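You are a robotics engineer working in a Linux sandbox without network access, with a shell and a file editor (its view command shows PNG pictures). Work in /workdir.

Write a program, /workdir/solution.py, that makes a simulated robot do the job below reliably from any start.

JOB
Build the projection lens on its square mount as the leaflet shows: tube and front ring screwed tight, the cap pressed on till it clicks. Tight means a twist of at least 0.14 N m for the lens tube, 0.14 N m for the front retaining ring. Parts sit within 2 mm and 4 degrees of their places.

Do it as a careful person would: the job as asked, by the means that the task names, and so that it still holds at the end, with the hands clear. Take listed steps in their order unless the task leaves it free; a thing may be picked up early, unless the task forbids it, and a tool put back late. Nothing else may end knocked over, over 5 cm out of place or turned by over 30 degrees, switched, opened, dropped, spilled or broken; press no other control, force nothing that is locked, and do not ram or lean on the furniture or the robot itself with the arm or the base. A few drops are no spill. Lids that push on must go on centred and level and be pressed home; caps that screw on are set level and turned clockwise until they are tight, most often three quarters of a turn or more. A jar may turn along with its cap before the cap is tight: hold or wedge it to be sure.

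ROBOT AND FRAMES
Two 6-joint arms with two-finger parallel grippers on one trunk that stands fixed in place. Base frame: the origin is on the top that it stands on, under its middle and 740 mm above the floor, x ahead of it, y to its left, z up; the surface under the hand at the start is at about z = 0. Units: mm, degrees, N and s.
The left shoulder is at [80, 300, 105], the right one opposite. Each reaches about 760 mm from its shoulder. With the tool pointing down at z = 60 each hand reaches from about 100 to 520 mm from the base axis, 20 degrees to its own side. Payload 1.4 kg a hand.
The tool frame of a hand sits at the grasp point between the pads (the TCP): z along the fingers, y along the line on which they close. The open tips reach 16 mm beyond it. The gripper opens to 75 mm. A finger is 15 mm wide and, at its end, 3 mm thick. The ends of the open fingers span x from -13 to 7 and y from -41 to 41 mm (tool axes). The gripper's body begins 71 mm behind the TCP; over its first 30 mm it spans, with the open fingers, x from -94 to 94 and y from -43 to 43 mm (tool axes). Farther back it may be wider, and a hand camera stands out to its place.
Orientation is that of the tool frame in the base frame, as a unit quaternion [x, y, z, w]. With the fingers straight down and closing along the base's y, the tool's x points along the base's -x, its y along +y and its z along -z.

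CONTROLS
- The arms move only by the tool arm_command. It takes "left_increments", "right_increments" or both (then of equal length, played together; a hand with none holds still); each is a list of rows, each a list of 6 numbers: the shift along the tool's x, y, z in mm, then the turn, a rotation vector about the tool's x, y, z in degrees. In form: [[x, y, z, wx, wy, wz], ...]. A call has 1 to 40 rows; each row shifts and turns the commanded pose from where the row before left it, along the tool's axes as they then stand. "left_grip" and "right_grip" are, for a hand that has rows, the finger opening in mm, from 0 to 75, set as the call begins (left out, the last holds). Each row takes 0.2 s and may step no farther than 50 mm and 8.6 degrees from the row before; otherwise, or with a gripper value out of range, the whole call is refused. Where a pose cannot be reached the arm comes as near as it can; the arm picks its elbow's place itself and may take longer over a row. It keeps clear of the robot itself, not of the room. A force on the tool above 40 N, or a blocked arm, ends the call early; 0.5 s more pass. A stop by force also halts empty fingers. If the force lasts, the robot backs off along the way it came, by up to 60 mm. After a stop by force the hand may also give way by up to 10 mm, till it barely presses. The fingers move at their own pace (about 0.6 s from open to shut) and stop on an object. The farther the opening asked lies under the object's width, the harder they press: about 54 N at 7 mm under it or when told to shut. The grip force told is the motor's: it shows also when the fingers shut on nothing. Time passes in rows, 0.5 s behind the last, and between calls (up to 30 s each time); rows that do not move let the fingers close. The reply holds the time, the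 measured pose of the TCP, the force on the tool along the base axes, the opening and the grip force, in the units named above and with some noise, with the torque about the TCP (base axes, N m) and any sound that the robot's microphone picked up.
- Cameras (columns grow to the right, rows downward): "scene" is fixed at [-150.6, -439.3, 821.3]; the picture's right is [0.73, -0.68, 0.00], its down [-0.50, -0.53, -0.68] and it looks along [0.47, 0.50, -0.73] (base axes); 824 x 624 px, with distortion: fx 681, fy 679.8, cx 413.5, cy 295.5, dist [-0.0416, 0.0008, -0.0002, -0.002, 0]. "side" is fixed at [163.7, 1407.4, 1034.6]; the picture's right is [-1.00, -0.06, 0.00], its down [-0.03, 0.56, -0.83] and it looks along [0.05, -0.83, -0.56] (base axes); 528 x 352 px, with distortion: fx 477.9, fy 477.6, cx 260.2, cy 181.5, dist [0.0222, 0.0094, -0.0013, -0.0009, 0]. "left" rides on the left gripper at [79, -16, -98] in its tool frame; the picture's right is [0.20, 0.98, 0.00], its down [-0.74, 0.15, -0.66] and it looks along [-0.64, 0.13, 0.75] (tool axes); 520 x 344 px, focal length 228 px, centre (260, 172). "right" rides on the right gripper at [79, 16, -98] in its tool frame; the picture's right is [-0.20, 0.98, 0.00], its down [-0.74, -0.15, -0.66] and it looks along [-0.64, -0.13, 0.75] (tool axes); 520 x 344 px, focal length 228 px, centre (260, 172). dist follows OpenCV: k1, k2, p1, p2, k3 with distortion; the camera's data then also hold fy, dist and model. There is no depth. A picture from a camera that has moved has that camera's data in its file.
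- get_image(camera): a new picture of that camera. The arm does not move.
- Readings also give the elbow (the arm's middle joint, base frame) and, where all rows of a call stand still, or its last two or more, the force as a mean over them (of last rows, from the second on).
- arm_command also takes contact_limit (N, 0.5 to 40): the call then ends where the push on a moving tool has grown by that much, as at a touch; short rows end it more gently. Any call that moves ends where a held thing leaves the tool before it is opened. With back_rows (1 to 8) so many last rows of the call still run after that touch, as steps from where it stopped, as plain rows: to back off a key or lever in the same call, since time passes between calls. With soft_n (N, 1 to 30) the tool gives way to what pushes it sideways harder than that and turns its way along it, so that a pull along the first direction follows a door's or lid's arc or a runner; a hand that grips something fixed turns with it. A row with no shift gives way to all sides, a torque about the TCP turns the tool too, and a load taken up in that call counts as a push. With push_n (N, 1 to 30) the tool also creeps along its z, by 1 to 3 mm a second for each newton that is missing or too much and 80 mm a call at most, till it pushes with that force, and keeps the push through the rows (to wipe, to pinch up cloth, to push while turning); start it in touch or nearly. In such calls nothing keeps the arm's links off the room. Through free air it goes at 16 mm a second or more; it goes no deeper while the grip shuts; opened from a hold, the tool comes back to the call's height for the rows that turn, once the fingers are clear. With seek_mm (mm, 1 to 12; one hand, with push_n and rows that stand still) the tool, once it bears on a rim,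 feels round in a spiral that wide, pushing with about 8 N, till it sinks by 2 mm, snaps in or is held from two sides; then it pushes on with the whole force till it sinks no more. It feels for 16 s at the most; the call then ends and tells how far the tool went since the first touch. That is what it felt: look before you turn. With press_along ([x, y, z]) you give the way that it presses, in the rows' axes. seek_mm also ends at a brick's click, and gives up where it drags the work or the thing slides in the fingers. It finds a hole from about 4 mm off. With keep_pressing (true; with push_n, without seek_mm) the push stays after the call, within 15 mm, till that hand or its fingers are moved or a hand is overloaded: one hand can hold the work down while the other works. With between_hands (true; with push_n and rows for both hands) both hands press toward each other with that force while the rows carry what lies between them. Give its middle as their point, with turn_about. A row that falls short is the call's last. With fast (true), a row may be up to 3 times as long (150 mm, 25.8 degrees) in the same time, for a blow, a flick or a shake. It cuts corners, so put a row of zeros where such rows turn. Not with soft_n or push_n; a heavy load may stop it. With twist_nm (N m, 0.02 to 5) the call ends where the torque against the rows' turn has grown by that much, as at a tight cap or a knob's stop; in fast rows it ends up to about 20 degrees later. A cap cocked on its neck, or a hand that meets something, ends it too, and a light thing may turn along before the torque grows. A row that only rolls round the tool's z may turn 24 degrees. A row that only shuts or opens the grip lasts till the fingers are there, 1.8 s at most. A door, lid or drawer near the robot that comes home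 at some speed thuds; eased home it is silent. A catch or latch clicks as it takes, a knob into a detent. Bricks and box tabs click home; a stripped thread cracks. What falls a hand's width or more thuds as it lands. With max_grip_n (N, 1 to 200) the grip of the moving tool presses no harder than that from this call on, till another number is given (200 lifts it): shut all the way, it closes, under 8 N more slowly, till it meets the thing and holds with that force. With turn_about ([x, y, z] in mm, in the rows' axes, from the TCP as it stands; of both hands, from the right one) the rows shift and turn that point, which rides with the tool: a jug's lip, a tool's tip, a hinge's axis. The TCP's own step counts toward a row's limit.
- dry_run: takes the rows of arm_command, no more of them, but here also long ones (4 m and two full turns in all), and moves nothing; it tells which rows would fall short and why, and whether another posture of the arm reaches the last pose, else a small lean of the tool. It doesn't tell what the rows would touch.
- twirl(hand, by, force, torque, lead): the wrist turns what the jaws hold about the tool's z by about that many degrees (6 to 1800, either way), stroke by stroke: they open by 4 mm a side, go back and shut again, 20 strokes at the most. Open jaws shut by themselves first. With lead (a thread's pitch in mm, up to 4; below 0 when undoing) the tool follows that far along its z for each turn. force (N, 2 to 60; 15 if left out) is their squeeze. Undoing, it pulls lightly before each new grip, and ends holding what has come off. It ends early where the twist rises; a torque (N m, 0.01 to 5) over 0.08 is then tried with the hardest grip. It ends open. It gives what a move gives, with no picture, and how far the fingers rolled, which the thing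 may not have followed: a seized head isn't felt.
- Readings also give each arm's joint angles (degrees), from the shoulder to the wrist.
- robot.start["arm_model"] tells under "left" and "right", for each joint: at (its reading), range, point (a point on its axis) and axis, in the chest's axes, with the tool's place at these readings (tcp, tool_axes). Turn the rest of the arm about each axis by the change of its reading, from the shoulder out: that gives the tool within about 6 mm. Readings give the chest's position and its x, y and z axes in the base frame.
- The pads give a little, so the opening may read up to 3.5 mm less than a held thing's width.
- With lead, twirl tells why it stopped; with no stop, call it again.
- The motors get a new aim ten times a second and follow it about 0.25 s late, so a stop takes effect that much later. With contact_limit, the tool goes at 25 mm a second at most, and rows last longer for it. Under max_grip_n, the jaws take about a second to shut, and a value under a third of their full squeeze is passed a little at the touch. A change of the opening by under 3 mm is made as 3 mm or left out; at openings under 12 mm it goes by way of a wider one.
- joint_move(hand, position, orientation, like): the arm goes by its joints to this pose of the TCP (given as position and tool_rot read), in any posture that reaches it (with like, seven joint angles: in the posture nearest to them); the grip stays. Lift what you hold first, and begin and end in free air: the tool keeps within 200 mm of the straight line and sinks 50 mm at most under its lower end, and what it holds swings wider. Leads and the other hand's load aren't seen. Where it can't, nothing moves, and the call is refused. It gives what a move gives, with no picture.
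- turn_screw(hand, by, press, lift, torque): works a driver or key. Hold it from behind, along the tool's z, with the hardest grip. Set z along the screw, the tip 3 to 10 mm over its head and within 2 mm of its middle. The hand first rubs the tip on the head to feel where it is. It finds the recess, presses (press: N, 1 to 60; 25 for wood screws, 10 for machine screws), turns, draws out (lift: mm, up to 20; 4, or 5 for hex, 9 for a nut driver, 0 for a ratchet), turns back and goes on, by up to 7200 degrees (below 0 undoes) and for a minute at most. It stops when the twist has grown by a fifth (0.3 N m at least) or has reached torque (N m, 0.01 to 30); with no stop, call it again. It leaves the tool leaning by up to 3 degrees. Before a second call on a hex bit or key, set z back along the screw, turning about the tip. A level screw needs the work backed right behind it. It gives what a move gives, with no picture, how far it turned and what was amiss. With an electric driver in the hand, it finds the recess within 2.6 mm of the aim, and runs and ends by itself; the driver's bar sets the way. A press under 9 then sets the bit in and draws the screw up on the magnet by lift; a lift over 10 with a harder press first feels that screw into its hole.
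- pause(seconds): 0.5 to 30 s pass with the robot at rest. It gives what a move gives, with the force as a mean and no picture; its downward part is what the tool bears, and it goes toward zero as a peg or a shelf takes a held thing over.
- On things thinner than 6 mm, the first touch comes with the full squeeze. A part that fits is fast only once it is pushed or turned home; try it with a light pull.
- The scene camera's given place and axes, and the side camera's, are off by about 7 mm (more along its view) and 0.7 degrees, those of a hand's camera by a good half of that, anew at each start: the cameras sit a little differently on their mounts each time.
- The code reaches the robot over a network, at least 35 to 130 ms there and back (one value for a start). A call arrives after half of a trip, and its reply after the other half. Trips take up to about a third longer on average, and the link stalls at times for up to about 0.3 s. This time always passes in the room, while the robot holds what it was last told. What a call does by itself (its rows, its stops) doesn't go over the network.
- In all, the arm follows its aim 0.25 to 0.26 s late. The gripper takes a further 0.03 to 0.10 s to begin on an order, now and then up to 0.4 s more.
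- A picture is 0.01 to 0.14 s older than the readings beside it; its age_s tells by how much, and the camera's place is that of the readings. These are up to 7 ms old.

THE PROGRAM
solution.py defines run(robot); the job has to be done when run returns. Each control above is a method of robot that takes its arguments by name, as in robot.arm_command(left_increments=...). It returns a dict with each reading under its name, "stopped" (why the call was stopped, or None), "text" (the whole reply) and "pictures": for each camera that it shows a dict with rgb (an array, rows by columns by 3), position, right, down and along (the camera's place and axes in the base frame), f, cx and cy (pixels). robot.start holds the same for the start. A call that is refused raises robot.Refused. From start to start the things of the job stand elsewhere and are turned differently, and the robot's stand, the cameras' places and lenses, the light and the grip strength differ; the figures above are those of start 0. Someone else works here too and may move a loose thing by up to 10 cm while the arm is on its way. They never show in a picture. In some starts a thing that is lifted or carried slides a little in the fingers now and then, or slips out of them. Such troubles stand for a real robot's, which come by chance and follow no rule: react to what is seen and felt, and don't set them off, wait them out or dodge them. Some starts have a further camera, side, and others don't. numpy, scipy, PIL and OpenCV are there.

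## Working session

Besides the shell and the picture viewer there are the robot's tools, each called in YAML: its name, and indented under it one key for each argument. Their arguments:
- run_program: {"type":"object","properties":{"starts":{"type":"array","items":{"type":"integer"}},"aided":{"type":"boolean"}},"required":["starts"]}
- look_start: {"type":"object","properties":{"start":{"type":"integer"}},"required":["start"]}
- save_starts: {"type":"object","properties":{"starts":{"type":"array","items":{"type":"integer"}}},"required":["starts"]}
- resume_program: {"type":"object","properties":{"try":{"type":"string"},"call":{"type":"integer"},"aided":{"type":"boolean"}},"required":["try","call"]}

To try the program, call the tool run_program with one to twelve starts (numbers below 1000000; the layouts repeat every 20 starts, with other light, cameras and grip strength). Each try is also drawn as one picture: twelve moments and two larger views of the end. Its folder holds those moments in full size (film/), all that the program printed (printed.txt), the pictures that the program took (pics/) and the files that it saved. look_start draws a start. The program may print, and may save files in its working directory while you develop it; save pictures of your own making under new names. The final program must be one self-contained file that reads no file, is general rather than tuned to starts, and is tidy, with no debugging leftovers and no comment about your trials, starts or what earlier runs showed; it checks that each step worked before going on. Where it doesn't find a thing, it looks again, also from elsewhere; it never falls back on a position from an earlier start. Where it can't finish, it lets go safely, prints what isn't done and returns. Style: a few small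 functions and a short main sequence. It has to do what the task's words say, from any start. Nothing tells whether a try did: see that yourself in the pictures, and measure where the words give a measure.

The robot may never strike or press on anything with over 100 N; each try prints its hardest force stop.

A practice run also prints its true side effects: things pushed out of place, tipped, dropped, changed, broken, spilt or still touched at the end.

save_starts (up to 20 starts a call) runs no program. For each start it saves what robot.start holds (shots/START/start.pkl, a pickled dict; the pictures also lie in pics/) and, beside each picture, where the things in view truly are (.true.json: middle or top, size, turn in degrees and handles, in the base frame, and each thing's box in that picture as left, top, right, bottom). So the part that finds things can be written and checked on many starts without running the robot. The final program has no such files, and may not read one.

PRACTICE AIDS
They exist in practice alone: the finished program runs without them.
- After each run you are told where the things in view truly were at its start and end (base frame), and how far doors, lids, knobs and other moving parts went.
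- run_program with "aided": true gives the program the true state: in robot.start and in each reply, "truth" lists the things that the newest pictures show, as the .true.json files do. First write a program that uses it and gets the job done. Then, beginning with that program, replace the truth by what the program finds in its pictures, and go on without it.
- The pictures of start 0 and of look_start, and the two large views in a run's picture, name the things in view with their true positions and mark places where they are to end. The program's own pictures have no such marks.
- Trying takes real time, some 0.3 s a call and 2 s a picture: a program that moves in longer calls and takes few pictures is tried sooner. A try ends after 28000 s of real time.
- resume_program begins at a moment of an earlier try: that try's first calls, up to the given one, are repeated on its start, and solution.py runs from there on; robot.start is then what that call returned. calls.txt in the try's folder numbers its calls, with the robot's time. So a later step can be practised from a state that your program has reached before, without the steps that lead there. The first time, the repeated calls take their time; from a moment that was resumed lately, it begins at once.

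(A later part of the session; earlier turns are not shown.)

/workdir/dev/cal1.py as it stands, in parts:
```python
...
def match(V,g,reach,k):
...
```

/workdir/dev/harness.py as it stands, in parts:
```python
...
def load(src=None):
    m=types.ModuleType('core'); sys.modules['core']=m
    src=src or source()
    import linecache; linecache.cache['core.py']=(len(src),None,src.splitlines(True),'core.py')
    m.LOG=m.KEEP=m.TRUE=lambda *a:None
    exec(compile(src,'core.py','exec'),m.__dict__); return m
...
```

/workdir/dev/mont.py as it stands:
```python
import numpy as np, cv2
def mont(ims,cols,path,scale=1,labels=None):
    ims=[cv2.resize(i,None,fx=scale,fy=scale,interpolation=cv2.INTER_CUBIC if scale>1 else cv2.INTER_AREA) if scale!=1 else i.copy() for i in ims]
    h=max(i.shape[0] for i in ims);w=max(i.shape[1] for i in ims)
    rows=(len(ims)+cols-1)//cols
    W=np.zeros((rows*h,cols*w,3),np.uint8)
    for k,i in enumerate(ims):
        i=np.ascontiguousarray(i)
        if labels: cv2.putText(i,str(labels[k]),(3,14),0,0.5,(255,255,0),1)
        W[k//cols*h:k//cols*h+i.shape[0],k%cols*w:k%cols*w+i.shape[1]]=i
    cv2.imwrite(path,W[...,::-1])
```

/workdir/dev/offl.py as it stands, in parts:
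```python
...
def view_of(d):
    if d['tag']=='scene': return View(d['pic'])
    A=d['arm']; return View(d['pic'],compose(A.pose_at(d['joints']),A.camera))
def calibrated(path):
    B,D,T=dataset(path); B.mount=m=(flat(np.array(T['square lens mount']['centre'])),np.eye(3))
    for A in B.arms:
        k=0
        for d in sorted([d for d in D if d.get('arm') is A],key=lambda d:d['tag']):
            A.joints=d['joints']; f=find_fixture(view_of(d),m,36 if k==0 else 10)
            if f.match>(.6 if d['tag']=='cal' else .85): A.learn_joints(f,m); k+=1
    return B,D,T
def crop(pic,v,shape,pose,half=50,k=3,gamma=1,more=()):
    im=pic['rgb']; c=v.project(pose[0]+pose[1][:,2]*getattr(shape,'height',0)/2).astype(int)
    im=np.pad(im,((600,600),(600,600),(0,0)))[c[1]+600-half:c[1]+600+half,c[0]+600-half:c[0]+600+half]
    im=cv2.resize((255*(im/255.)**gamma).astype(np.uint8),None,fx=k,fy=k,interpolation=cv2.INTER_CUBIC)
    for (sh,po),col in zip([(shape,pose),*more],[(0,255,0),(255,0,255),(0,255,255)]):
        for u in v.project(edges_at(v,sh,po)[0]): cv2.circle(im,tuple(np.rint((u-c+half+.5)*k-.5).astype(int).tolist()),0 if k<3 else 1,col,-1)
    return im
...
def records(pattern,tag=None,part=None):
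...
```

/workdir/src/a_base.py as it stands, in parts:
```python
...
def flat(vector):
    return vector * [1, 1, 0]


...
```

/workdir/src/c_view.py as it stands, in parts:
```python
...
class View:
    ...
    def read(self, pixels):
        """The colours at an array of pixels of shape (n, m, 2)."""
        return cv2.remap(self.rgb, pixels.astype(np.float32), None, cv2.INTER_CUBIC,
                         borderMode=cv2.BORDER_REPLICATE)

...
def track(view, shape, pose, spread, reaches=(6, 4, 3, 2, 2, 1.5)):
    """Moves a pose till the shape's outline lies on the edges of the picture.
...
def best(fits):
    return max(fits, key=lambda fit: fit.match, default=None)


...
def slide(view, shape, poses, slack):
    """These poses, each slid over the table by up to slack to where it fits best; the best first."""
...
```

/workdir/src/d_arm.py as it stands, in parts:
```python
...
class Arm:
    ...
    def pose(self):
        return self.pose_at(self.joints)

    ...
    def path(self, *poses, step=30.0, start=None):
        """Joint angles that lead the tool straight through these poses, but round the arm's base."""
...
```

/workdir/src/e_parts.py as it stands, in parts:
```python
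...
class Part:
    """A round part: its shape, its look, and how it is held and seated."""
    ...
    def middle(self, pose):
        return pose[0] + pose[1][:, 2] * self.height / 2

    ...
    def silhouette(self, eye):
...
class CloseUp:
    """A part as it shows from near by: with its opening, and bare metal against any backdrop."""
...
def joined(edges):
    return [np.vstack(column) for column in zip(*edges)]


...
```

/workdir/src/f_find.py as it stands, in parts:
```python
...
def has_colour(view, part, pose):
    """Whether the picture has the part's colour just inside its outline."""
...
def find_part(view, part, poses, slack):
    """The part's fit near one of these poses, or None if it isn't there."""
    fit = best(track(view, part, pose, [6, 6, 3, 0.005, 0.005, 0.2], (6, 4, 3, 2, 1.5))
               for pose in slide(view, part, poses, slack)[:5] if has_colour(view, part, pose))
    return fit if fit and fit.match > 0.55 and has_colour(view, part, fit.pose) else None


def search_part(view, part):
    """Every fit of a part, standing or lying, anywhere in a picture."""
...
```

View /tmp/m.png

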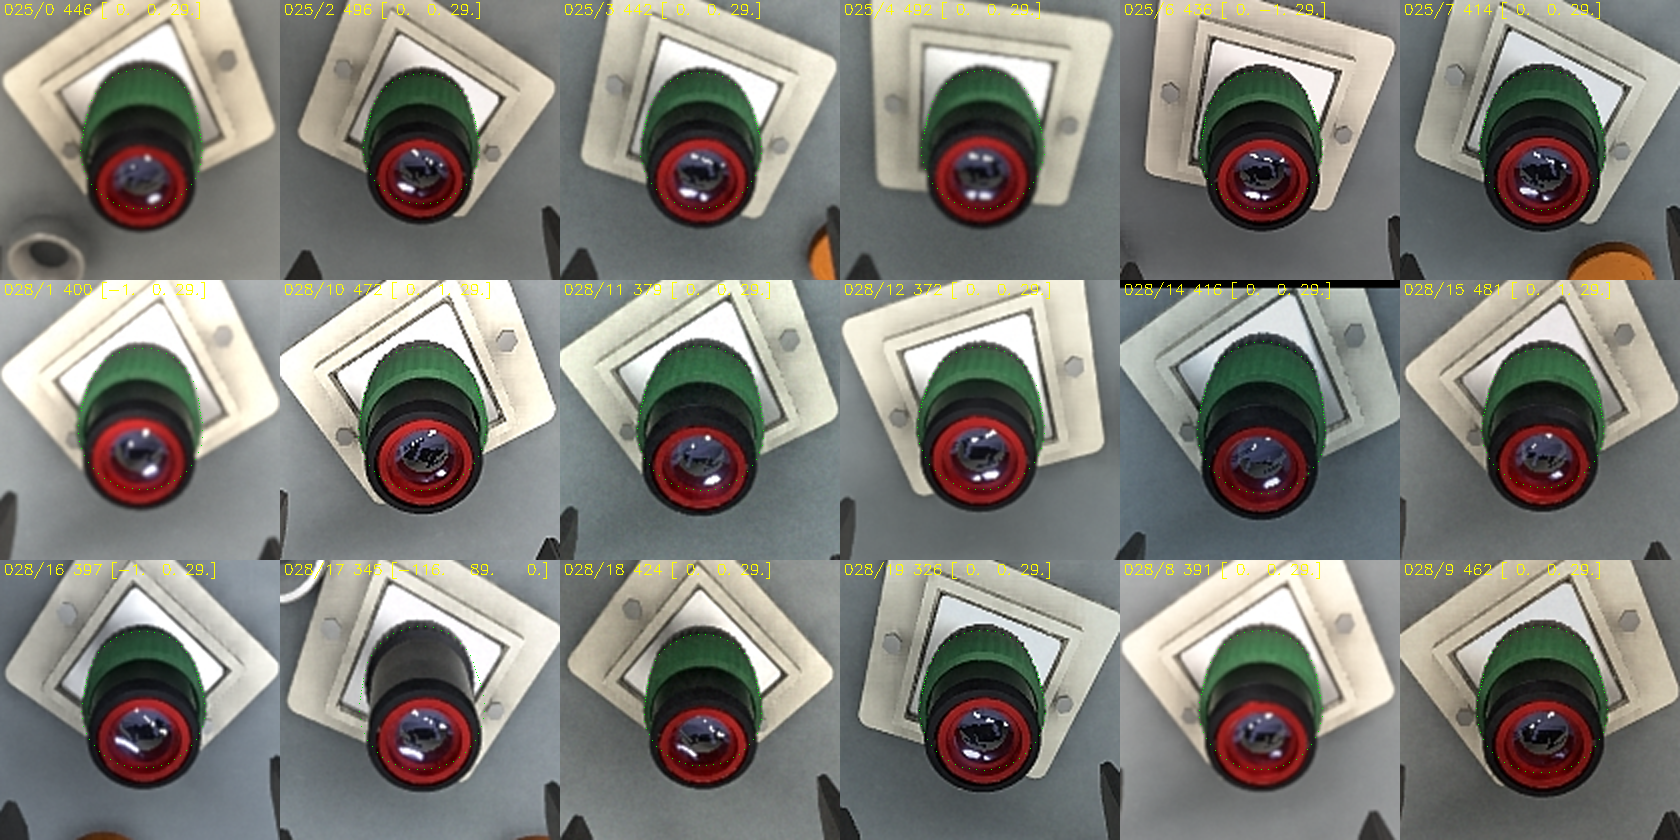

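```bash
cd /workdir && for p in blue spacer gold aperture red 'lens tube' ribbed front orange; do echo "$p"; grep -h "after $p" runs/028_*/log.txt | sed 's/^.*after [a-z ]*//' | awk '{printf "%s|", $0} END{print ""}' | python3 -c "
import sys,re
for l in sys.stdin.read().strip().split('|'):
    m=re.match(r'([\d.]+) \[(.*?)\] ([\d.]+) ([\d.]+) (\w+) T\[(.*?)\] (\d+)',l)
    if m: print('  ',m[1],m[5][0],'['+' '.join(m[2].split())+']',m[3],m[4][:4],'T',' '.join(m[6].split()),m[7],end=';')
print()
" | cut -c1-1500; done
```

```text
blue
   0.98 T [0.32 0.61 -0.05] 0.99 2.4 T 0. 1. 19.5 0;   0.94 T [-0.7 0.14 1.48] 0.97 3.97 T 0. 0. 19.5 0;   0.92 T [-0.68 0.48 0.57] 0.95 3.83 T 0. 0. 19.5 0;   0.97 T [0.04 0.26 0.85] 0.99 3.87 T 1. 0. 19.5 0;   0.93 T [0.01 0.33 1.] 0.95 3.8 T 1. 0. 19.5 0;   0.94 T [0.01 0.53 1.11] 0.96 4.1 T 0. 0. 19.5 0;   0.98 T [-0.76 0.31 0.54] 0.98 4.24 T 0. 0. 19.5 0;   0.98 T [0.26 0.35 0.25] 0.98 1.54 T 0. 1. 19.5 0;   0.94 T [0.16 -0.08 0.79] 0.95 2.77 T 1. 0. 19.5 0;   0.97 T [0.12 -0.14 0.16] 0.98 2.66 T 0. 0. 19.5 0;   0.96 T [-1.19 -0.21 1.49] 0.97 3.96 T 0. 0. 19.5 0;   0.95 T [0.41 -0.04 0.26] 0.97 3.2 T 0. 0. 19.5 0;   0.93 T [-0.4 1.14 0.92] 0.98 4.5 T 0. 1. 19.5 0;
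spacer
   0.81 F [1.07 -0.68 -0.9] 0.83 2.75 T 1. 0. 30. 0;   0.79 F [-0.46 0.25 0.43] 0.79 1.79 T 0. 0. 30. 0;   0.83 F [1.15 0.28 0.38] 0.83 0.84 T 1. 0. 30. 0;   0.46 F [-1.35 2.24 0.35] 0.45 11.9 T 17. -258. 0. 0;   0.83 T [1.12 0.05 -0.08] 0.79 0.67 T 1. 0. 30. 0;   0.79 F [0.1 0.87 0.04] 0.77 1.74 T 0. 1. 30. 0;   0.79 F [-0.38 0.59 0.49] 0.79 1.26 T 0. 1. 30. 0;   0.8 T [-0.12 -0.52 0.42] 0.8 0.95 T 0. 0. 30. 0;   0.85 T [-0.3 -0.01 0.57] 0.85 1.41 T 0. 0. 30. 0;   0.68 T [0.4 -0.67 0.45] 0.7 0.46 T 1. 0. 30. 0;   0.8 T [0.58 -0.49 0.22] 0.8 0.77 T 1. 0. 30. 0;   0.84 F [-0.43 -0.33 0.82] 0.84 0.71 T 0. 0. 30. 0;   0.81 F [0.84 -0.95 -0.12] 0.81 3.86 T 1. -1. 30. 0;   0.75 F [0.23 1.01 0.16] 0.74 1.74 T 0. 1. 30. 0;
gold
   0.97 T [0.78 -0.41 -0.48] 0.96 3.3 T 1. 0. 42.5 0;   0.88 T [-0.87 -0.49 1.37] 0.92 2.58 T 0. -1. 42.5 0;   0.94 T [-0.24 0.52 0.35] 0.96 1.86 T 0. 1. 42.5 0;   0.95 T [0.61 0.27 0.81] 0.95 1.47 T 1. 0. 42.5 0;   0.95 T [-0.11 1.7 0.76] 0.96 2.02 T 0. 1. 42.5 0;   0.65 T [1.46 1.72 0.68] 0.97 12.0 T 1. 2. 44.5 13;   0.99 T [-1.45 0.02 0.47] 0.98 1.69 T -1. 0. 42.5 0;   0.97 T [0.05 -0.71 0.95] 0.98 1.89 T 0. 0. 42.5 0;   0.95 T [-0.44 -0.49 1.34] 0.95 1.88 T 0. 0. 42.5 0;   0.34 F [-2.19 -3.5 -0.92] 0.32 18.2 T -30. 76. 0.5 0;   1.0 T [-0.47 -1.23 0.54] 1.0 1.57 T 0. -1. 42.5 0;   0.88 T [-0.96 -0.83 1.69] 0.94 2.73 T 0. 0. 42.5 0;   0.92 T [0.84 -0.75 0.16] 0.93 3.61 T 1. -1. 42.5 0;   0.89 T [-0.1 0.01 0.7] 0.9 2.48 T 0. 0. 42.5 0;
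aperture
   0.9 T [1.15 -0.51 -0.39] 0.88 2.31 T 1. -1. 55.5 0;   0.98 T [-0.54 -0.36 1.36] 0.98 1.19 T 0. -1. 55.5 0;   0.92 T [-0.03 0.26 0.23] 0.94 3.21 T 0. 0. 55.5 0;   0.94 T [1.19 -0.07 0.15] 0.92 0.92 T 1. 0. 55.5 0;   0.9 T [0.9 1.63 0.27] 0.94 3.43 T 1. 2. 55.5 0;   0.96 T [-0.72 0.11 -0.13] 0.96 3.68 T -1. 0. 55.5 0;   0.96 T [0.18 -0.77 -0.3] 0.95 1.29 T 0. -1. 55.5 0;   0.94 T [1.09 -1.11 0.22] 0.98 3.5 T 1. -1. 55.5 0;   0.87 T [0.46 -1.03 0.14] 0.87 3.03 T 1. -1. 55.5 0;   0.94 T [-0.79 -1.12 0.84] 0.98 3.28 T -1. -1. 55.5 0;   0.94 T [1.82 -0.1 -0.84] 0.92 3.71 T 1. 0. 55.5 0;   0.92 T [0. 0.52 0.53] 0.96 2.34 T 0. 0. 55.5 0;
red
   0.68 T [0.8 -1.04 -0.02] 0.7 2.03 T 1. -1. 64. 0;   0.74 T [0.06 -0.92 0.69] 0.76 3.99 T 0. -1. 64. 0;   0.67 T [0.12 -0.63 0.36] 0.72 3.49 T 0. -1. 64. 0;   0.71 T [-0.61 0.98 0.54] 0.78 1.86 T 0. 1. 64. 0;   0.68 T [1.28 -0.47 0.7] 0.7 3.28 T 1. -1. 64. 0;   0.68 T [0.98 2.51 0.7] 0.65 3.01 T 1. 2. 64. 0;   0.63 T [-1.07 -0.05 0.78] 0.64 2.91 T -1. 0. 64. 0;   0.66 T [-0.24 -1.06 0.62] 0.66 1.13 T 0. -1. 64. 0;   0.7 T [0.15 -0.21 0.67] 0.73 2.09 T 0. 0. 64. 0;   0.67 T [0.41 -1.17 0.44] 0.69 2.56 T 1. -1. 64. 0;   0.69 T [-0.91 -0.32 1.01] 0.72 3.82 T -1. 0. 64. 0;   0.76 T [1.26 0.63 0.12] 0.8 2.83 T 1. 1. 64. 0;   0.74 T [-0.3 0.23 0.48] 0.73 2.14 T 0. 0. 64. 0;
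lens tube
   0.91 T [1.84 -1.26 -2.83] 0.93 1.76 T 0. 0. 19.5 0;   0.91 T [1.59 -1.05 -3.38] 0.9 2.25 T 0. 0. 15.5 0;   0.21 F [-2.18 -0.7 0.69] 0.33 14.1 T 45. -343. -8.5 94;   0.95 T [0.75 -0.48 0.13] 0.96 0.45 T 0. 0. 19.5 0;   0.94 T [0.44 -0.24 -0.43] 0.95 0.92 T 0. 0. 15.5 0;   0.9 T [0.85 -0.08 -0.62] 0.9 1.15 T 0. 0. 19.5 0;   0.9 T [0.82 -0.38 -1.15] 0.9 0.76 T 0. 0. 15.5 0;   0.96 T [0.77 -0.04 -0.54] 0.96 0.36 T 0. 0. 19.5 0;   0.95 T [1.04 -0.34 -1.23] 0.95 0.62 T 0. 0. 15.5 0;   0.88 T [1.04 -0.55 -0.27] 0.91 0.85 T 0. 0. 19.5 0;   0.91 T [0.77 -0.35 -0.86] 0.9 0.44 T 0. 0. 15.5 0;   0.92 T [0.7 -0.7 -0.85] 0.91 0.71 T 0. 0. 19.5 0;   0.93 T [0.82 -0.63 -1.25] 0.91 0.89 T 0. 0. 15.5 0;   0.93 T [0.63 0.35 -0.94] 0.93 0.51 T 0. 0. 19.5 0;   0.96 F [0.83 0.51 -1.56] 0.94 0.7 T 0. 0. 15.5 0;   0.95 T [1.06 0.14 -0.74] 0.95 0.33 T 0. 0. 19.5 0;   0.97 T [0.78 0.23 -1.13] 0.97 0.45 T 0. 0. 15.5 0;   0.94 F [0.87 0.91 -0.96] 0.94 1.42 T 0. 0. 19.5 0;   0.92 T [0.66 0.48 -1.58] 0.89 0.85 T 0. 0. 15.5 0;   0.96 T [0.9 0.33 0.25] 0.96 0.44 T 0. 0. 19.5 0;   0.96 T [0.54 0.01 -0.4] 0.95 1.22 T 0. 0. 15.5 0;   0.91 T [1.72 -1.1 -1.86] 0.92 1.16 T 0. 0. 19.5 0;   0.95 T [1.2 -0.7 -2.22] 0.92 0.98 T 0. 0. 15.5 0;   0.95 T [0.53 -0.41 -0.17] 0.93 0.47 T 0. 0. 19.5 0;   0.96 T [0.58 -0.22 -0.58] 0.94 0.54 T 0. 0. 15.5 0;
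ribbed
   0.55 T [-1.14 -0.03 -0.53] 0.5 3.81 T -1. 0. 29. 0;   0.57 T [-1.64 1.46 -0.54] 0.62 1.34 T 0. 1. 29. 0;   0.65 T [-1.11 0.56 0.24] 0.64 2.23 T 0. 0. 29. 0;   0.6 T [-0.9 0. -0.05] 0.57 1.36 T 0. 0. 29. 0;   0.56 T [-0.88 0.47 -0.02] 0.56 1.06 T 0. 0. 29. 0;   0.59 T [-1.42 1.38 -0.16] 0.61 0.62 T 0. 1. 29. 0;   0.57 F [-1.21 -0.53 -0.12] 0.57 0.7 T -1. 0. 29. 0;   0.39 F [-0.96 -2.79 -0.42] 0.33 17.5 T -116. 89. 0. 0;   0.6 T [-0.96 -0.72 0.47] 0.63 0.69 T 0. 0. 29. 0;   0.59 T [-1.67 -0.74 -0.64] 0.54 0.61 T 0. 0. 29. 0;   0.66 T [-1.61 0.91 -0.57] 0.56 2.99 T 0. 0. 29. 0;   0.62 T [-1.49 0.5 -0.99] 0.61 0.9 T 0. 0. 29. 0;
front
   0.29 F [0.08 -1.02 -0.18] 0.36 19.6 T -79. -141. 0. 0;   0.3 F [0.34 -1.37 -0.07] 0.37 8.35 T -79. -141. 0. 0;   0.26 F [-0.28 -1.42 0.2] 0.33 19.1 T -79. -141. 0. 0;   0.28 F [0.22 -0.5 0.04] 0.37 15.3 T -79. -141. 0. 0;   0.29 F [0.48 -0.59 -0.17] 0.35 12.2 T -79. -141. 0. 0;   0.29 F [0.05 -1.17 0.06] 0.37 16.7 T -79. -141. 0. 0;   0.36 F [2. 0.28 -0.33] 0.37 6.48 T -100. -129. 0. 0;   0.87 T [-0.54 0.28 1.41] 0.91 2.57 T 0. 0. 76. 0;   0.87 T [-0.48 0.41 0.92] 0.92 1.19 T 0. 0. 72. 0;   0.84 T [-0.14 -0.08 1.12] 0.94 3.26 T 0. 0. 76. 0;   0.77 T [-0.28 0.48 0.68] 0.85 1.9 T 0. 0. 72. 0;   0.33 F [1.7 -0.62 0.14] 0.4 11.4 T -65. -182. 0. 0;   0.3 F [-3.81 2.61 0.04] 0.34 17.1 T -65. -182. 0. 0;   0.31 F [1.81 -0.48 -0.03] 0.4 16.7 T -65. -182. 0. 0;   0.33 F [1.93 0.68 0.2] 0.4 16.9 T -65. -182. 0. 0;   0.33 F [1.87 -0.83 0.13] 0.41 16.9 T -65. -182. 0. 0;   0.29 F [1.67 -0.59 -0.07] 0.38 16.3 T -65. -182. 0. 0;   0.79 T [-0.51 0.67 1.33] 0.82 2.5 T 0. 0. 76. 0;   0.81 T [-0.33 0.35 0.91] 0.87 3.6 T 0. 0. 72. 0;   0.29 F [1.7 0.01 0.02] 0.33 8.97 T -139. -126. 0. 0;   0.32 F [1.64 -0.09 0.32] 0.3 7.55 T -139. -126. 0. 0;   0.28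 F [-1.61 -2.19 0.2] 0.31 15.3 T -139. -126. 0. 0;   0.3 F [-1.87 -2.08 -0.09] 0.29 19.1 T -139. -126. 0. 0;   0.32 F [-2.07 -2.13 0.1] 0.29 8.17 T -139. -126. 0. 0;   0.3 F [1.64 0.35 0.29] 0.35 15.8 T -139. -126. 0. 0;   0.77 T [-0.17 -0.82 1.25] 0.82 2.41 T 0. 0. 76. 0;   0.84 T [-0.3 -0.65 0.68] 0.86 0.55 T 0. 0. 72. 0;   0.82 T [-0.6 -0.16 0.
orange
   0.96 T [0.12 0.04 0.8] 0.96 1.28 T 0. 0. 86. 0;   0.96 T [-0.16 0.17 0.66] 0.94 0.73 T 0. 0. 85. 0;   0.98 T [0.4 -0.1 0.2] 0.98 1.78 T 0. 0. 86. 0;   0.98 T [0.33 -0.07 0.04] 0.98 1.03 T 0. 0. 85. 0;   0.96 T [0.26 -0.16 0.14] 0.98 0.73 T 0. 0. 86. 0;   0.98 T [0.39 -0.1 0.07] 0.94 1.15 T 0. 0. 85. 0;   0.98 T [0.55 0.01 -0.06] 0.98 1.08 T 0. 0. 86. 0;   0.98 T [0.14 -0.11 -0.01] 0.96 2.06 T 0. 0. 85. 0;   1.0 T [0.11 -0.32 0.] 1.0 0.52 T 0. 0. 86. 0;   0.96 T [0.23 -0.05 -0.05] 1.0 1.88 T 0. 0. 85. 0;   1.0 T [0.23 0.12 -0.08] 0.98 0.57 T 0. 0. 86. 0;   0.99 T [0.02 -0.12 -0.18] 0.97 1.64 T 0. 0. 85. 0;   0.95 T [-0.13 -0.49 0.79] 0.95 0.89 T 0. 0. 86. 0;   0.95 T [0.16 -0.1 0.43] 0.93 1.25 T 0. 0. 85. 0;   1.0 T [0.08 -0.25 -0.28] 0.96 2.36 T 0. 0. 86. 0;   0.95 T [0.22 -0.38 -0.5] 0.96 2.57 T 0. 0. 85. 0;   0.96 T [-0.5 0.36 0.62] 0.96 1.76 T 0. 0. 86. 0;   0.97 T [-0.08 0.43 0.52] 0.94 2.22 T 0. 0. 85. 0;
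```

```bash
cd /workdir && cat > /tmp/a.py <<'E'
import sys; sys.path.insert(0,'/workdir/dev')
from offl import *
class Sh:
    def __init__(s,e,shade): s.e=joined(e); s.shade=shade
    def outline(s,eye): return s.e
z=np.zeros(3,np.float32)
for P,hs,rs in ((FRONT,(7,8,8.5,9,9.5,10),(11.5,11.8,12,12.2,12.4,12.6)),):
  D=[]
  for d in records('02[458]_*','pick',P):
    if sum(x['run']==d['run'] for x in D)>=2: continue
    v=d['view']; place=d['extra']
    poses=slide(v,P,[place],15)
    f=track(v,P,poses[0],[6, 6, 3, 0.005, 0.005, 0.2], (6, 4, 3, 2, 1.5))
    if f.match<.4: continue
    d['pose']=f.pose; D.append(d)
  print(len(D))
  for h in hs:
    row=[]
    for r in rs:
        sh=Sh([arc(P.radius,P.height,1),arc(r,h,-1)],z)
        row.append(np.mean([track(d['view'],sh,d['pose'],[6,6,3,.005,.005,.2],(4,3,2,1.5)).match for d in D]))
    print(h,np.array(row))
ims=[];lab=[]
for d in records('028_*','pick',SPACER):
    v=d['view']; f=find_part(v,SPACER,[d['extra']],15)
    if f: ims.append(crop(d['pic'],v,SPACER,f.pose,half=45,k=3)); lab.append(f"{d['run']} {f.match:.2f}")
for d in list(records('028_*','after',RED))[:6]:
    v=d['view']; fx=d['extra']; f=track(v,CloseUp(RED),(fx[0]+RED.home*Z,np.eye(3)),[3,3,1,.005,.005,.001])
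    ims.append(crop(d['pic'],v,CloseUp(RED),f.pose,half=45,k=3)); lab.append(f"{d['run']} {f.match:.2f}")
mont(ims,6,'/tmp/m.png',1,lab)
E
python3 /tmp/a.py
```

```text
27
7 [0.56 0.55 0.54 0.56 0.59 0.66]
8 [0.56 0.58 0.62 0.69 0.77 0.79]
8.5 [0.54 0.62 0.7  0.78 0.82 0.81]
9 [0.53 0.65 0.75 0.81 0.84 0.83]
9.5 [0.56 0.66 0.75 0.82 0.85 0.82]
10 [0.58 0.66 0.73 0.81 0.81 0.76]
```

View /tmp/m.png

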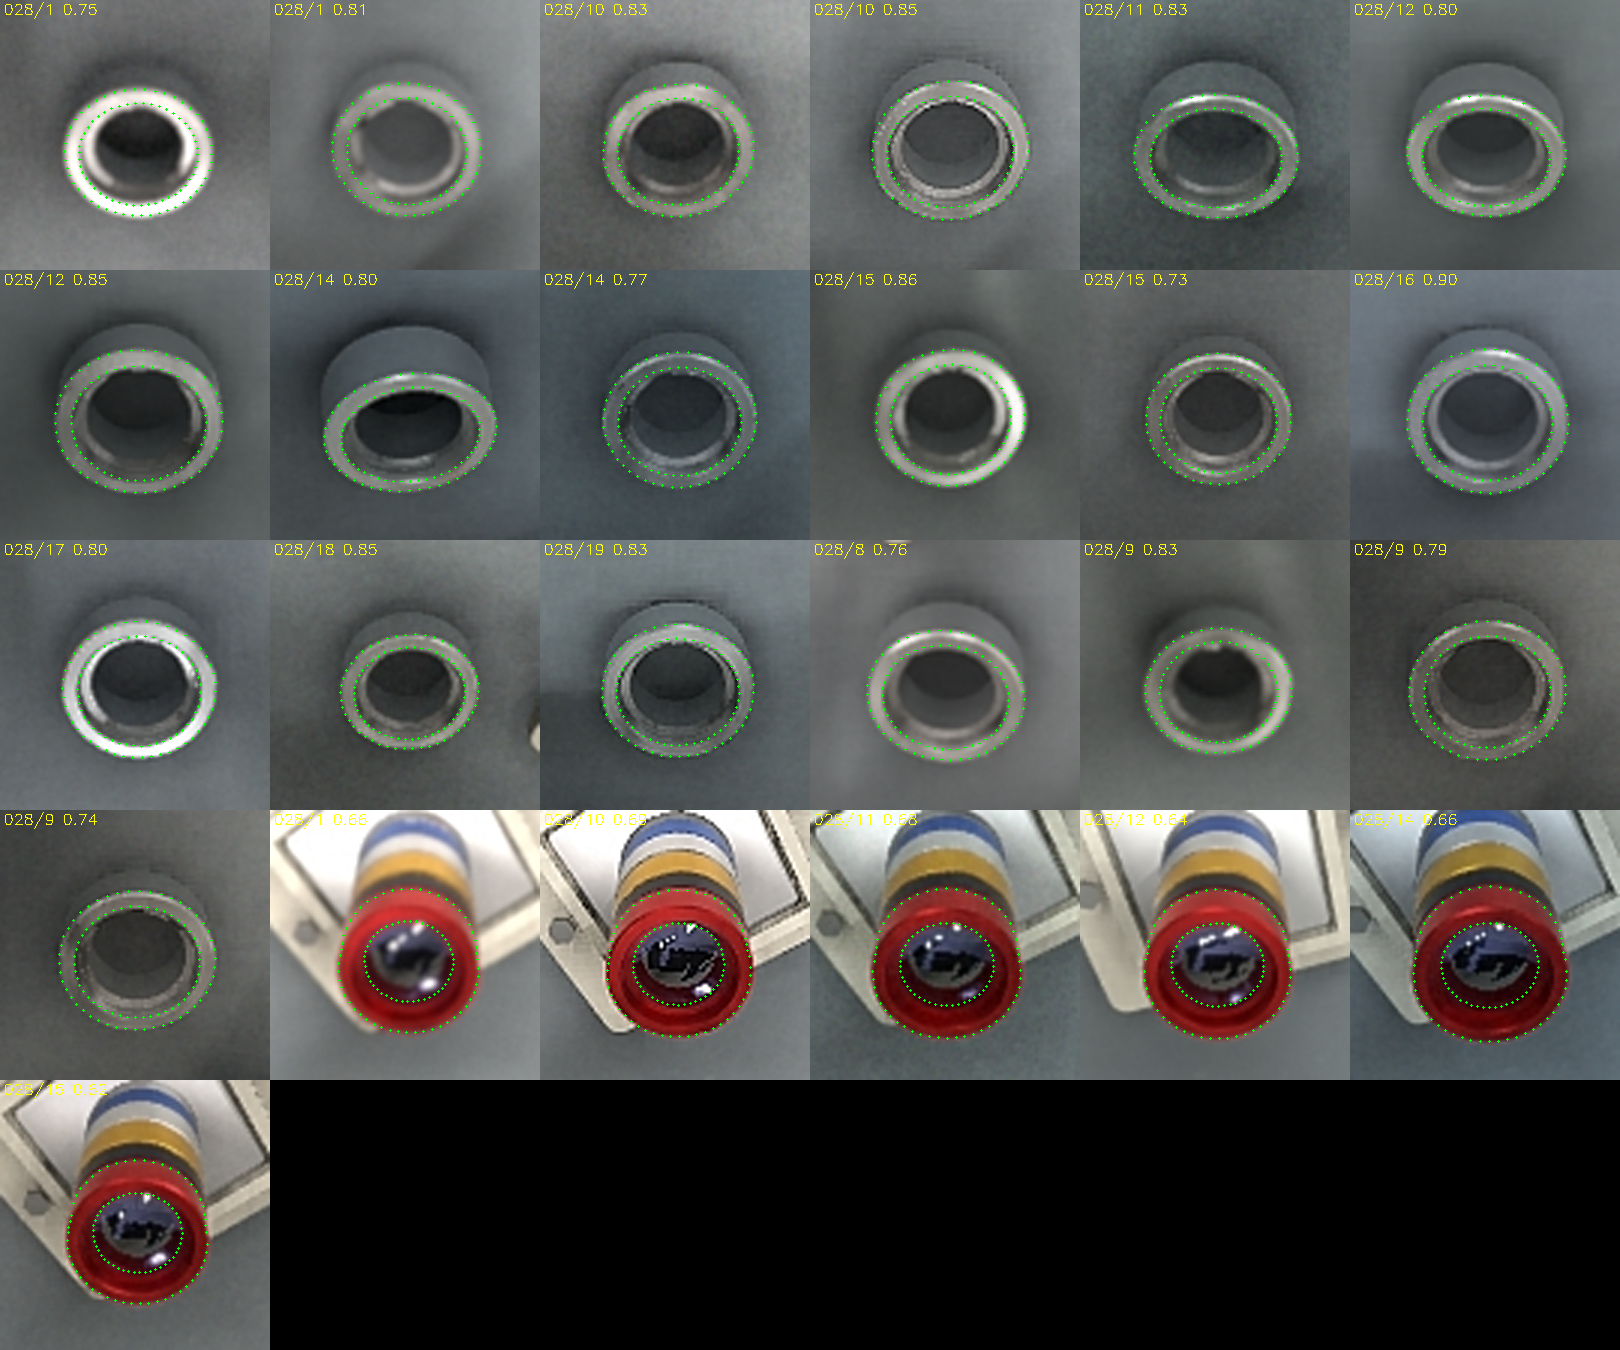

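```bash
cd /workdir && cat > /tmp/a.py <<'E'
import sys; sys.path.insert(0,'/workdir/dev')
from offl import *
from collections import Counter
for p in sorted(glob.glob('/workdir/runs/*/data.pkl')):
    try:
        P=pickle.load(open(p,'rb')); c=Counter(d['tag'] for d in P['data'])
        if set(c)-{'pick','held','down','after','trouble'}: print(p.split('/')[-2],dict(c))
    except Exception as e: pass
E
python3 /tmp/a.py
```

```text
004_start0 {'orange dust cap': 3, 'ribbed grip ring': 3, 'gold lens cell': 3, 'red lens cell': 3, 'blue lens cell': 3, 'mount': 16, 'grip75': 1, 'grip55': 1, 'grip49': 1, 'grip34': 1, 'grip20': 1, 'grip0': 1, 'lens tube': 6, 'spacer ring': 3, 'front retaining ring': 3, 'aperture stop': 3}
010_start1 {'cal': 6, 'blue lens cell': 6, 'ribbed grip ring': 6, 'orange dust cap': 6, 'square lens mount': 5, 'spacer ring': 5, 'gold lens cell': 6, 'aperture stop': 5, 'red lens cell': 6, 'lens tube': 6, 'front retaining ring': 6}
010_start11 {'cal': 6, 'blue lens cell': 6, 'gold lens cell': 6, 'aperture stop': 5, 'ribbed grip ring': 5, 'orange dust cap': 6, 'square lens mount': 5, 'spacer ring': 5, 'red lens cell': 6, 'lens tube': 5, 'front retaining ring': 6}
010_start18 {'cal': 6, 'gold lens cell': 6, 'red lens cell': 5, 'ribbed grip ring': 6, 'orange dust cap': 6, 'spacer ring': 6, 'aperture stop': 6, 'lens tube': 6, 'front retaining ring': 6, 'square lens mount': 5}
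022_start22 {'scene': 1, 'fan': 14, 'cal': 6}
022_start23 {'scene': 1, 'fan': 14, 'cal': 3}
022_start24 {'scene': 1, 'fan': 14, 'cal': 3}
022_start25 {'scene': 1, 'fan': 14, 'cal': 6}
022_start26 {'scene': 1, 'fan': 14, 'cal': 6}
022_start27 {'scene': 1, 'fan': 14, 'cal': 6}
022_start29 {'scene': 1, 'fan': 14, 'cal': 6}
022_start32 {'scene': 1, 'fan': 14, 'cal': 6}
022_start33 {'scene': 1, 'fan': 14, 'cal': 6}
022_start36 {'scene': 1, 'fan': 14, 'cal': 6}
022_start37 {'scene': 1, 'fan': 14, 'cal': 6}
022_start39 {'scene': 1, 'fan': 14, 'cal': 6}
024_start13 {'pick': 14, 'held': 18, 'down': 9, 'after': 12, 'stroke': 14}
024_start5 {'pick': 14, 'held': 18, 'down': 9, 'after': 12, 'stroke': 14}
```

```bash
cd /workdir && cat > /tmp/a.py <<'E'
import sys; sys.path.insert(0,'/workdir/dev')
from offl import *
import core
base=core.Part.outline
def visible(part,eye,r,h):
    e=arc(r,h,-1); p=e[0]
    t=(part.height-h)/(eye[2]-h); q=p+(eye-p)*t
    m=norm(q[:,:2],axis=1)<part.rim-0.5
    return [x[m] for x in e]
def near(part,eye,lim):
    e=arc(part.rim,part.height,-1); d=eye-e[0]; d/=norm(d,axis=1,keepdims=True)
    m=np.sum(d*e[2],1)<lim
    return [x[m] for x in e]
OPEN={FRONT:(12.4,9.3),SPACER:(10.8,12)}
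V={'old':lambda s,eye:[arc(s.radius,s.height,1),arc(s.rim,s.height,-1)],
   'rim+open':lambda s,eye:[arc(s.radius,s.height,1),visible(s,eye,*OPEN[s])],
   'near+open':lambda s,eye:[arc(s.radius,s.height,1),near(s,eye,0),visible(s,eye,*OPEN[s])],
   'all':lambda s,eye:[arc(s.radius,s.height,1),arc(s.rim,s.height,-1),visible(s,eye,*OPEN[s])],
   'near':lambda s,eye:[arc(s.radius,s.height,1),near(s,eye,0)],
}
S=[]
for p in sorted(glob.glob('/workdir/runs/022_*/data.pkl')):
    B,D,T=calibrated(p)
    S+=[(view_of(d),T) for d in D if d['tag']=='fan']
for P in (FRONT,SPACER):
  picks=[]
  for d in records('02[458]_*','pick',P):
    if sum(x['run']==d['run'] for x in picks)<2: picks.append(d)
  for k,f in V.items():
    core.Part.outline=lambda s,eye: joined(f(s,eye)) if s.rim else s.silhouette(eye)
    def fp(v,poses,slack):
        fit = best(track(v, P, pose, [6, 6, 3, 0.005, 0.005, 0.2], (6, 4, 3, 2, 1.5)) for pose in slide(v, P, poses, slack)[:5] if has_colour(v, P, pose))
        return fit.match if fit and has_colour(v,P,fit.pose) else 0
    m=np.sort([fp(d['view'],[d['extra']],15) for d in picks])
    good=[];bad=[]
    for v,T in S:
        c=flat(np.array(T[P.name]['centre']))
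        for ft in search_part(v,P): (good if norm(flat(ft.pose[0])-c)<15 else bad).append(ft.match)
    print(P.name,k,'close',m[:5],np.median(m).round(2),'survey',(np.array(good)>.68).sum(),len(good),np.median(good).round(2),'bad',np.sort(bad)[-4:],flush=True)
E
time python3 /tmp/a.py
```

```text
front retaining ring old close [0.07 0.31 0.4  0.44 0.45] 0.58 survey 37 45 0.92 bad []
front retaining ring rim+open close [0.09 0.6  0.64 0.74 0.76] 0.91 survey 38 50 0.74 bad [0.55]
front retaining ring near+open close [0.06 0.63 0.68 0.69 0.72] 0.82 survey 31 48 0.73 bad []
front retaining ring all close [0.   0.39 0.61 0.61 0.66] 0.69 survey 31 45 0.76 bad []
front retaining ring near close [0.08 0.38 0.48 0.48 0.49] 0.73 survey 41 50 0.95 bad [0.59]
spacer ring old close [0.73 0.73 0.75 0.76 0.76] 0.81 survey 40 45 0.83 bad [0.77 0.79 0.8  0.81]
spacer ring rim+open close [0.77 0.81 0.81 0.81 0.83] 0.9 survey 43 48 0.94 bad [0.65 0.66 0.69 0.99]
spacer ring near+open close [0.69 0.72 0.74 0.74 0.75] 0.83 survey 39 44 0.86 bad [0.67 0.68 0.82 0.84]
spacer ring all close [0.75 0.76 0.76 0.76 0.78] 0.81 survey 41 46 0.85 bad [0.72 0.72 0.78 0.85]
spacer ring near close [0.69 0.7  0.7  0.72 0.75] 0.81 survey 39 43 0.83 bad [0.7  0.72 0.73 0.78]
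real	0m55.053s
user	0m55.577s
sys	0m2.880s
```

```bash
cd /workdir && cat > /tmp/a.py <<'E'
import sys; sys.path.insert(0,'/workdir/dev')
from offl import *
import core
S=[];ims=[];lab=[]
for p in sorted(glob.glob('/workdir/runs/022_*/data.pkl')):
    B,D,T=calibrated(p)
    for d in D:
        if d['tag']!='fan': continue
        v=view_of(d)
        for P in PARTS:
            c=flat(np.array(T[P.name]['centre']))
            for ft in search_part(v,P):
                e=norm(flat(P.middle(ft.pose))-c)
                if e>15 and ft.match>.62 and norm(flat(P.middle(ft.pose))-B.mount[0])>45:
                    print(p.split('/')[-2],P.name,round(ft.match,2),e.round(),ft.pose[0],norm(ft.pose[0]-v.eye).round())
                    ims.append(crop(d['pic'],v,P,ft.pose,half=35,k=3)); lab.append(f"{P.name[:6]} {ft.match:.2f} {e:.0f}")
mont(ims,7,'/tmp/m.png',1,lab)
print([norm(d['view'].eye-d['extra'][0]).round() for d in records('028_*','pick',FRONT)][::6])
E
time python3 /tmp/a.py
```

```text
022_start23 gold lens cell 0.71 17.0 [411.4  -57.28   1.25] 527.0
022_start24 spacer ring 0.8 182.0 [ 221.51 -340.19   -0.63] 288.0
022_start32 aperture stop 0.65 212.0 [488.68 -87.61  -0.7 ] 475.0
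[np.float64(176.0), np.float64(181.0), np.float64(178.0), np.float64(177.0), np.float64(173.0), np.float64(172.0), np.float64(170.0), np.float64(169.0), np.float64(170.0), np.float64(170.0), np.float64(179.0), np.float64(179.0), np.float64(180.0), np.float64(180.0), np.float64(177.0)]
real	2m40.243s
user	2m40.889s
sys	0m1.490s
```

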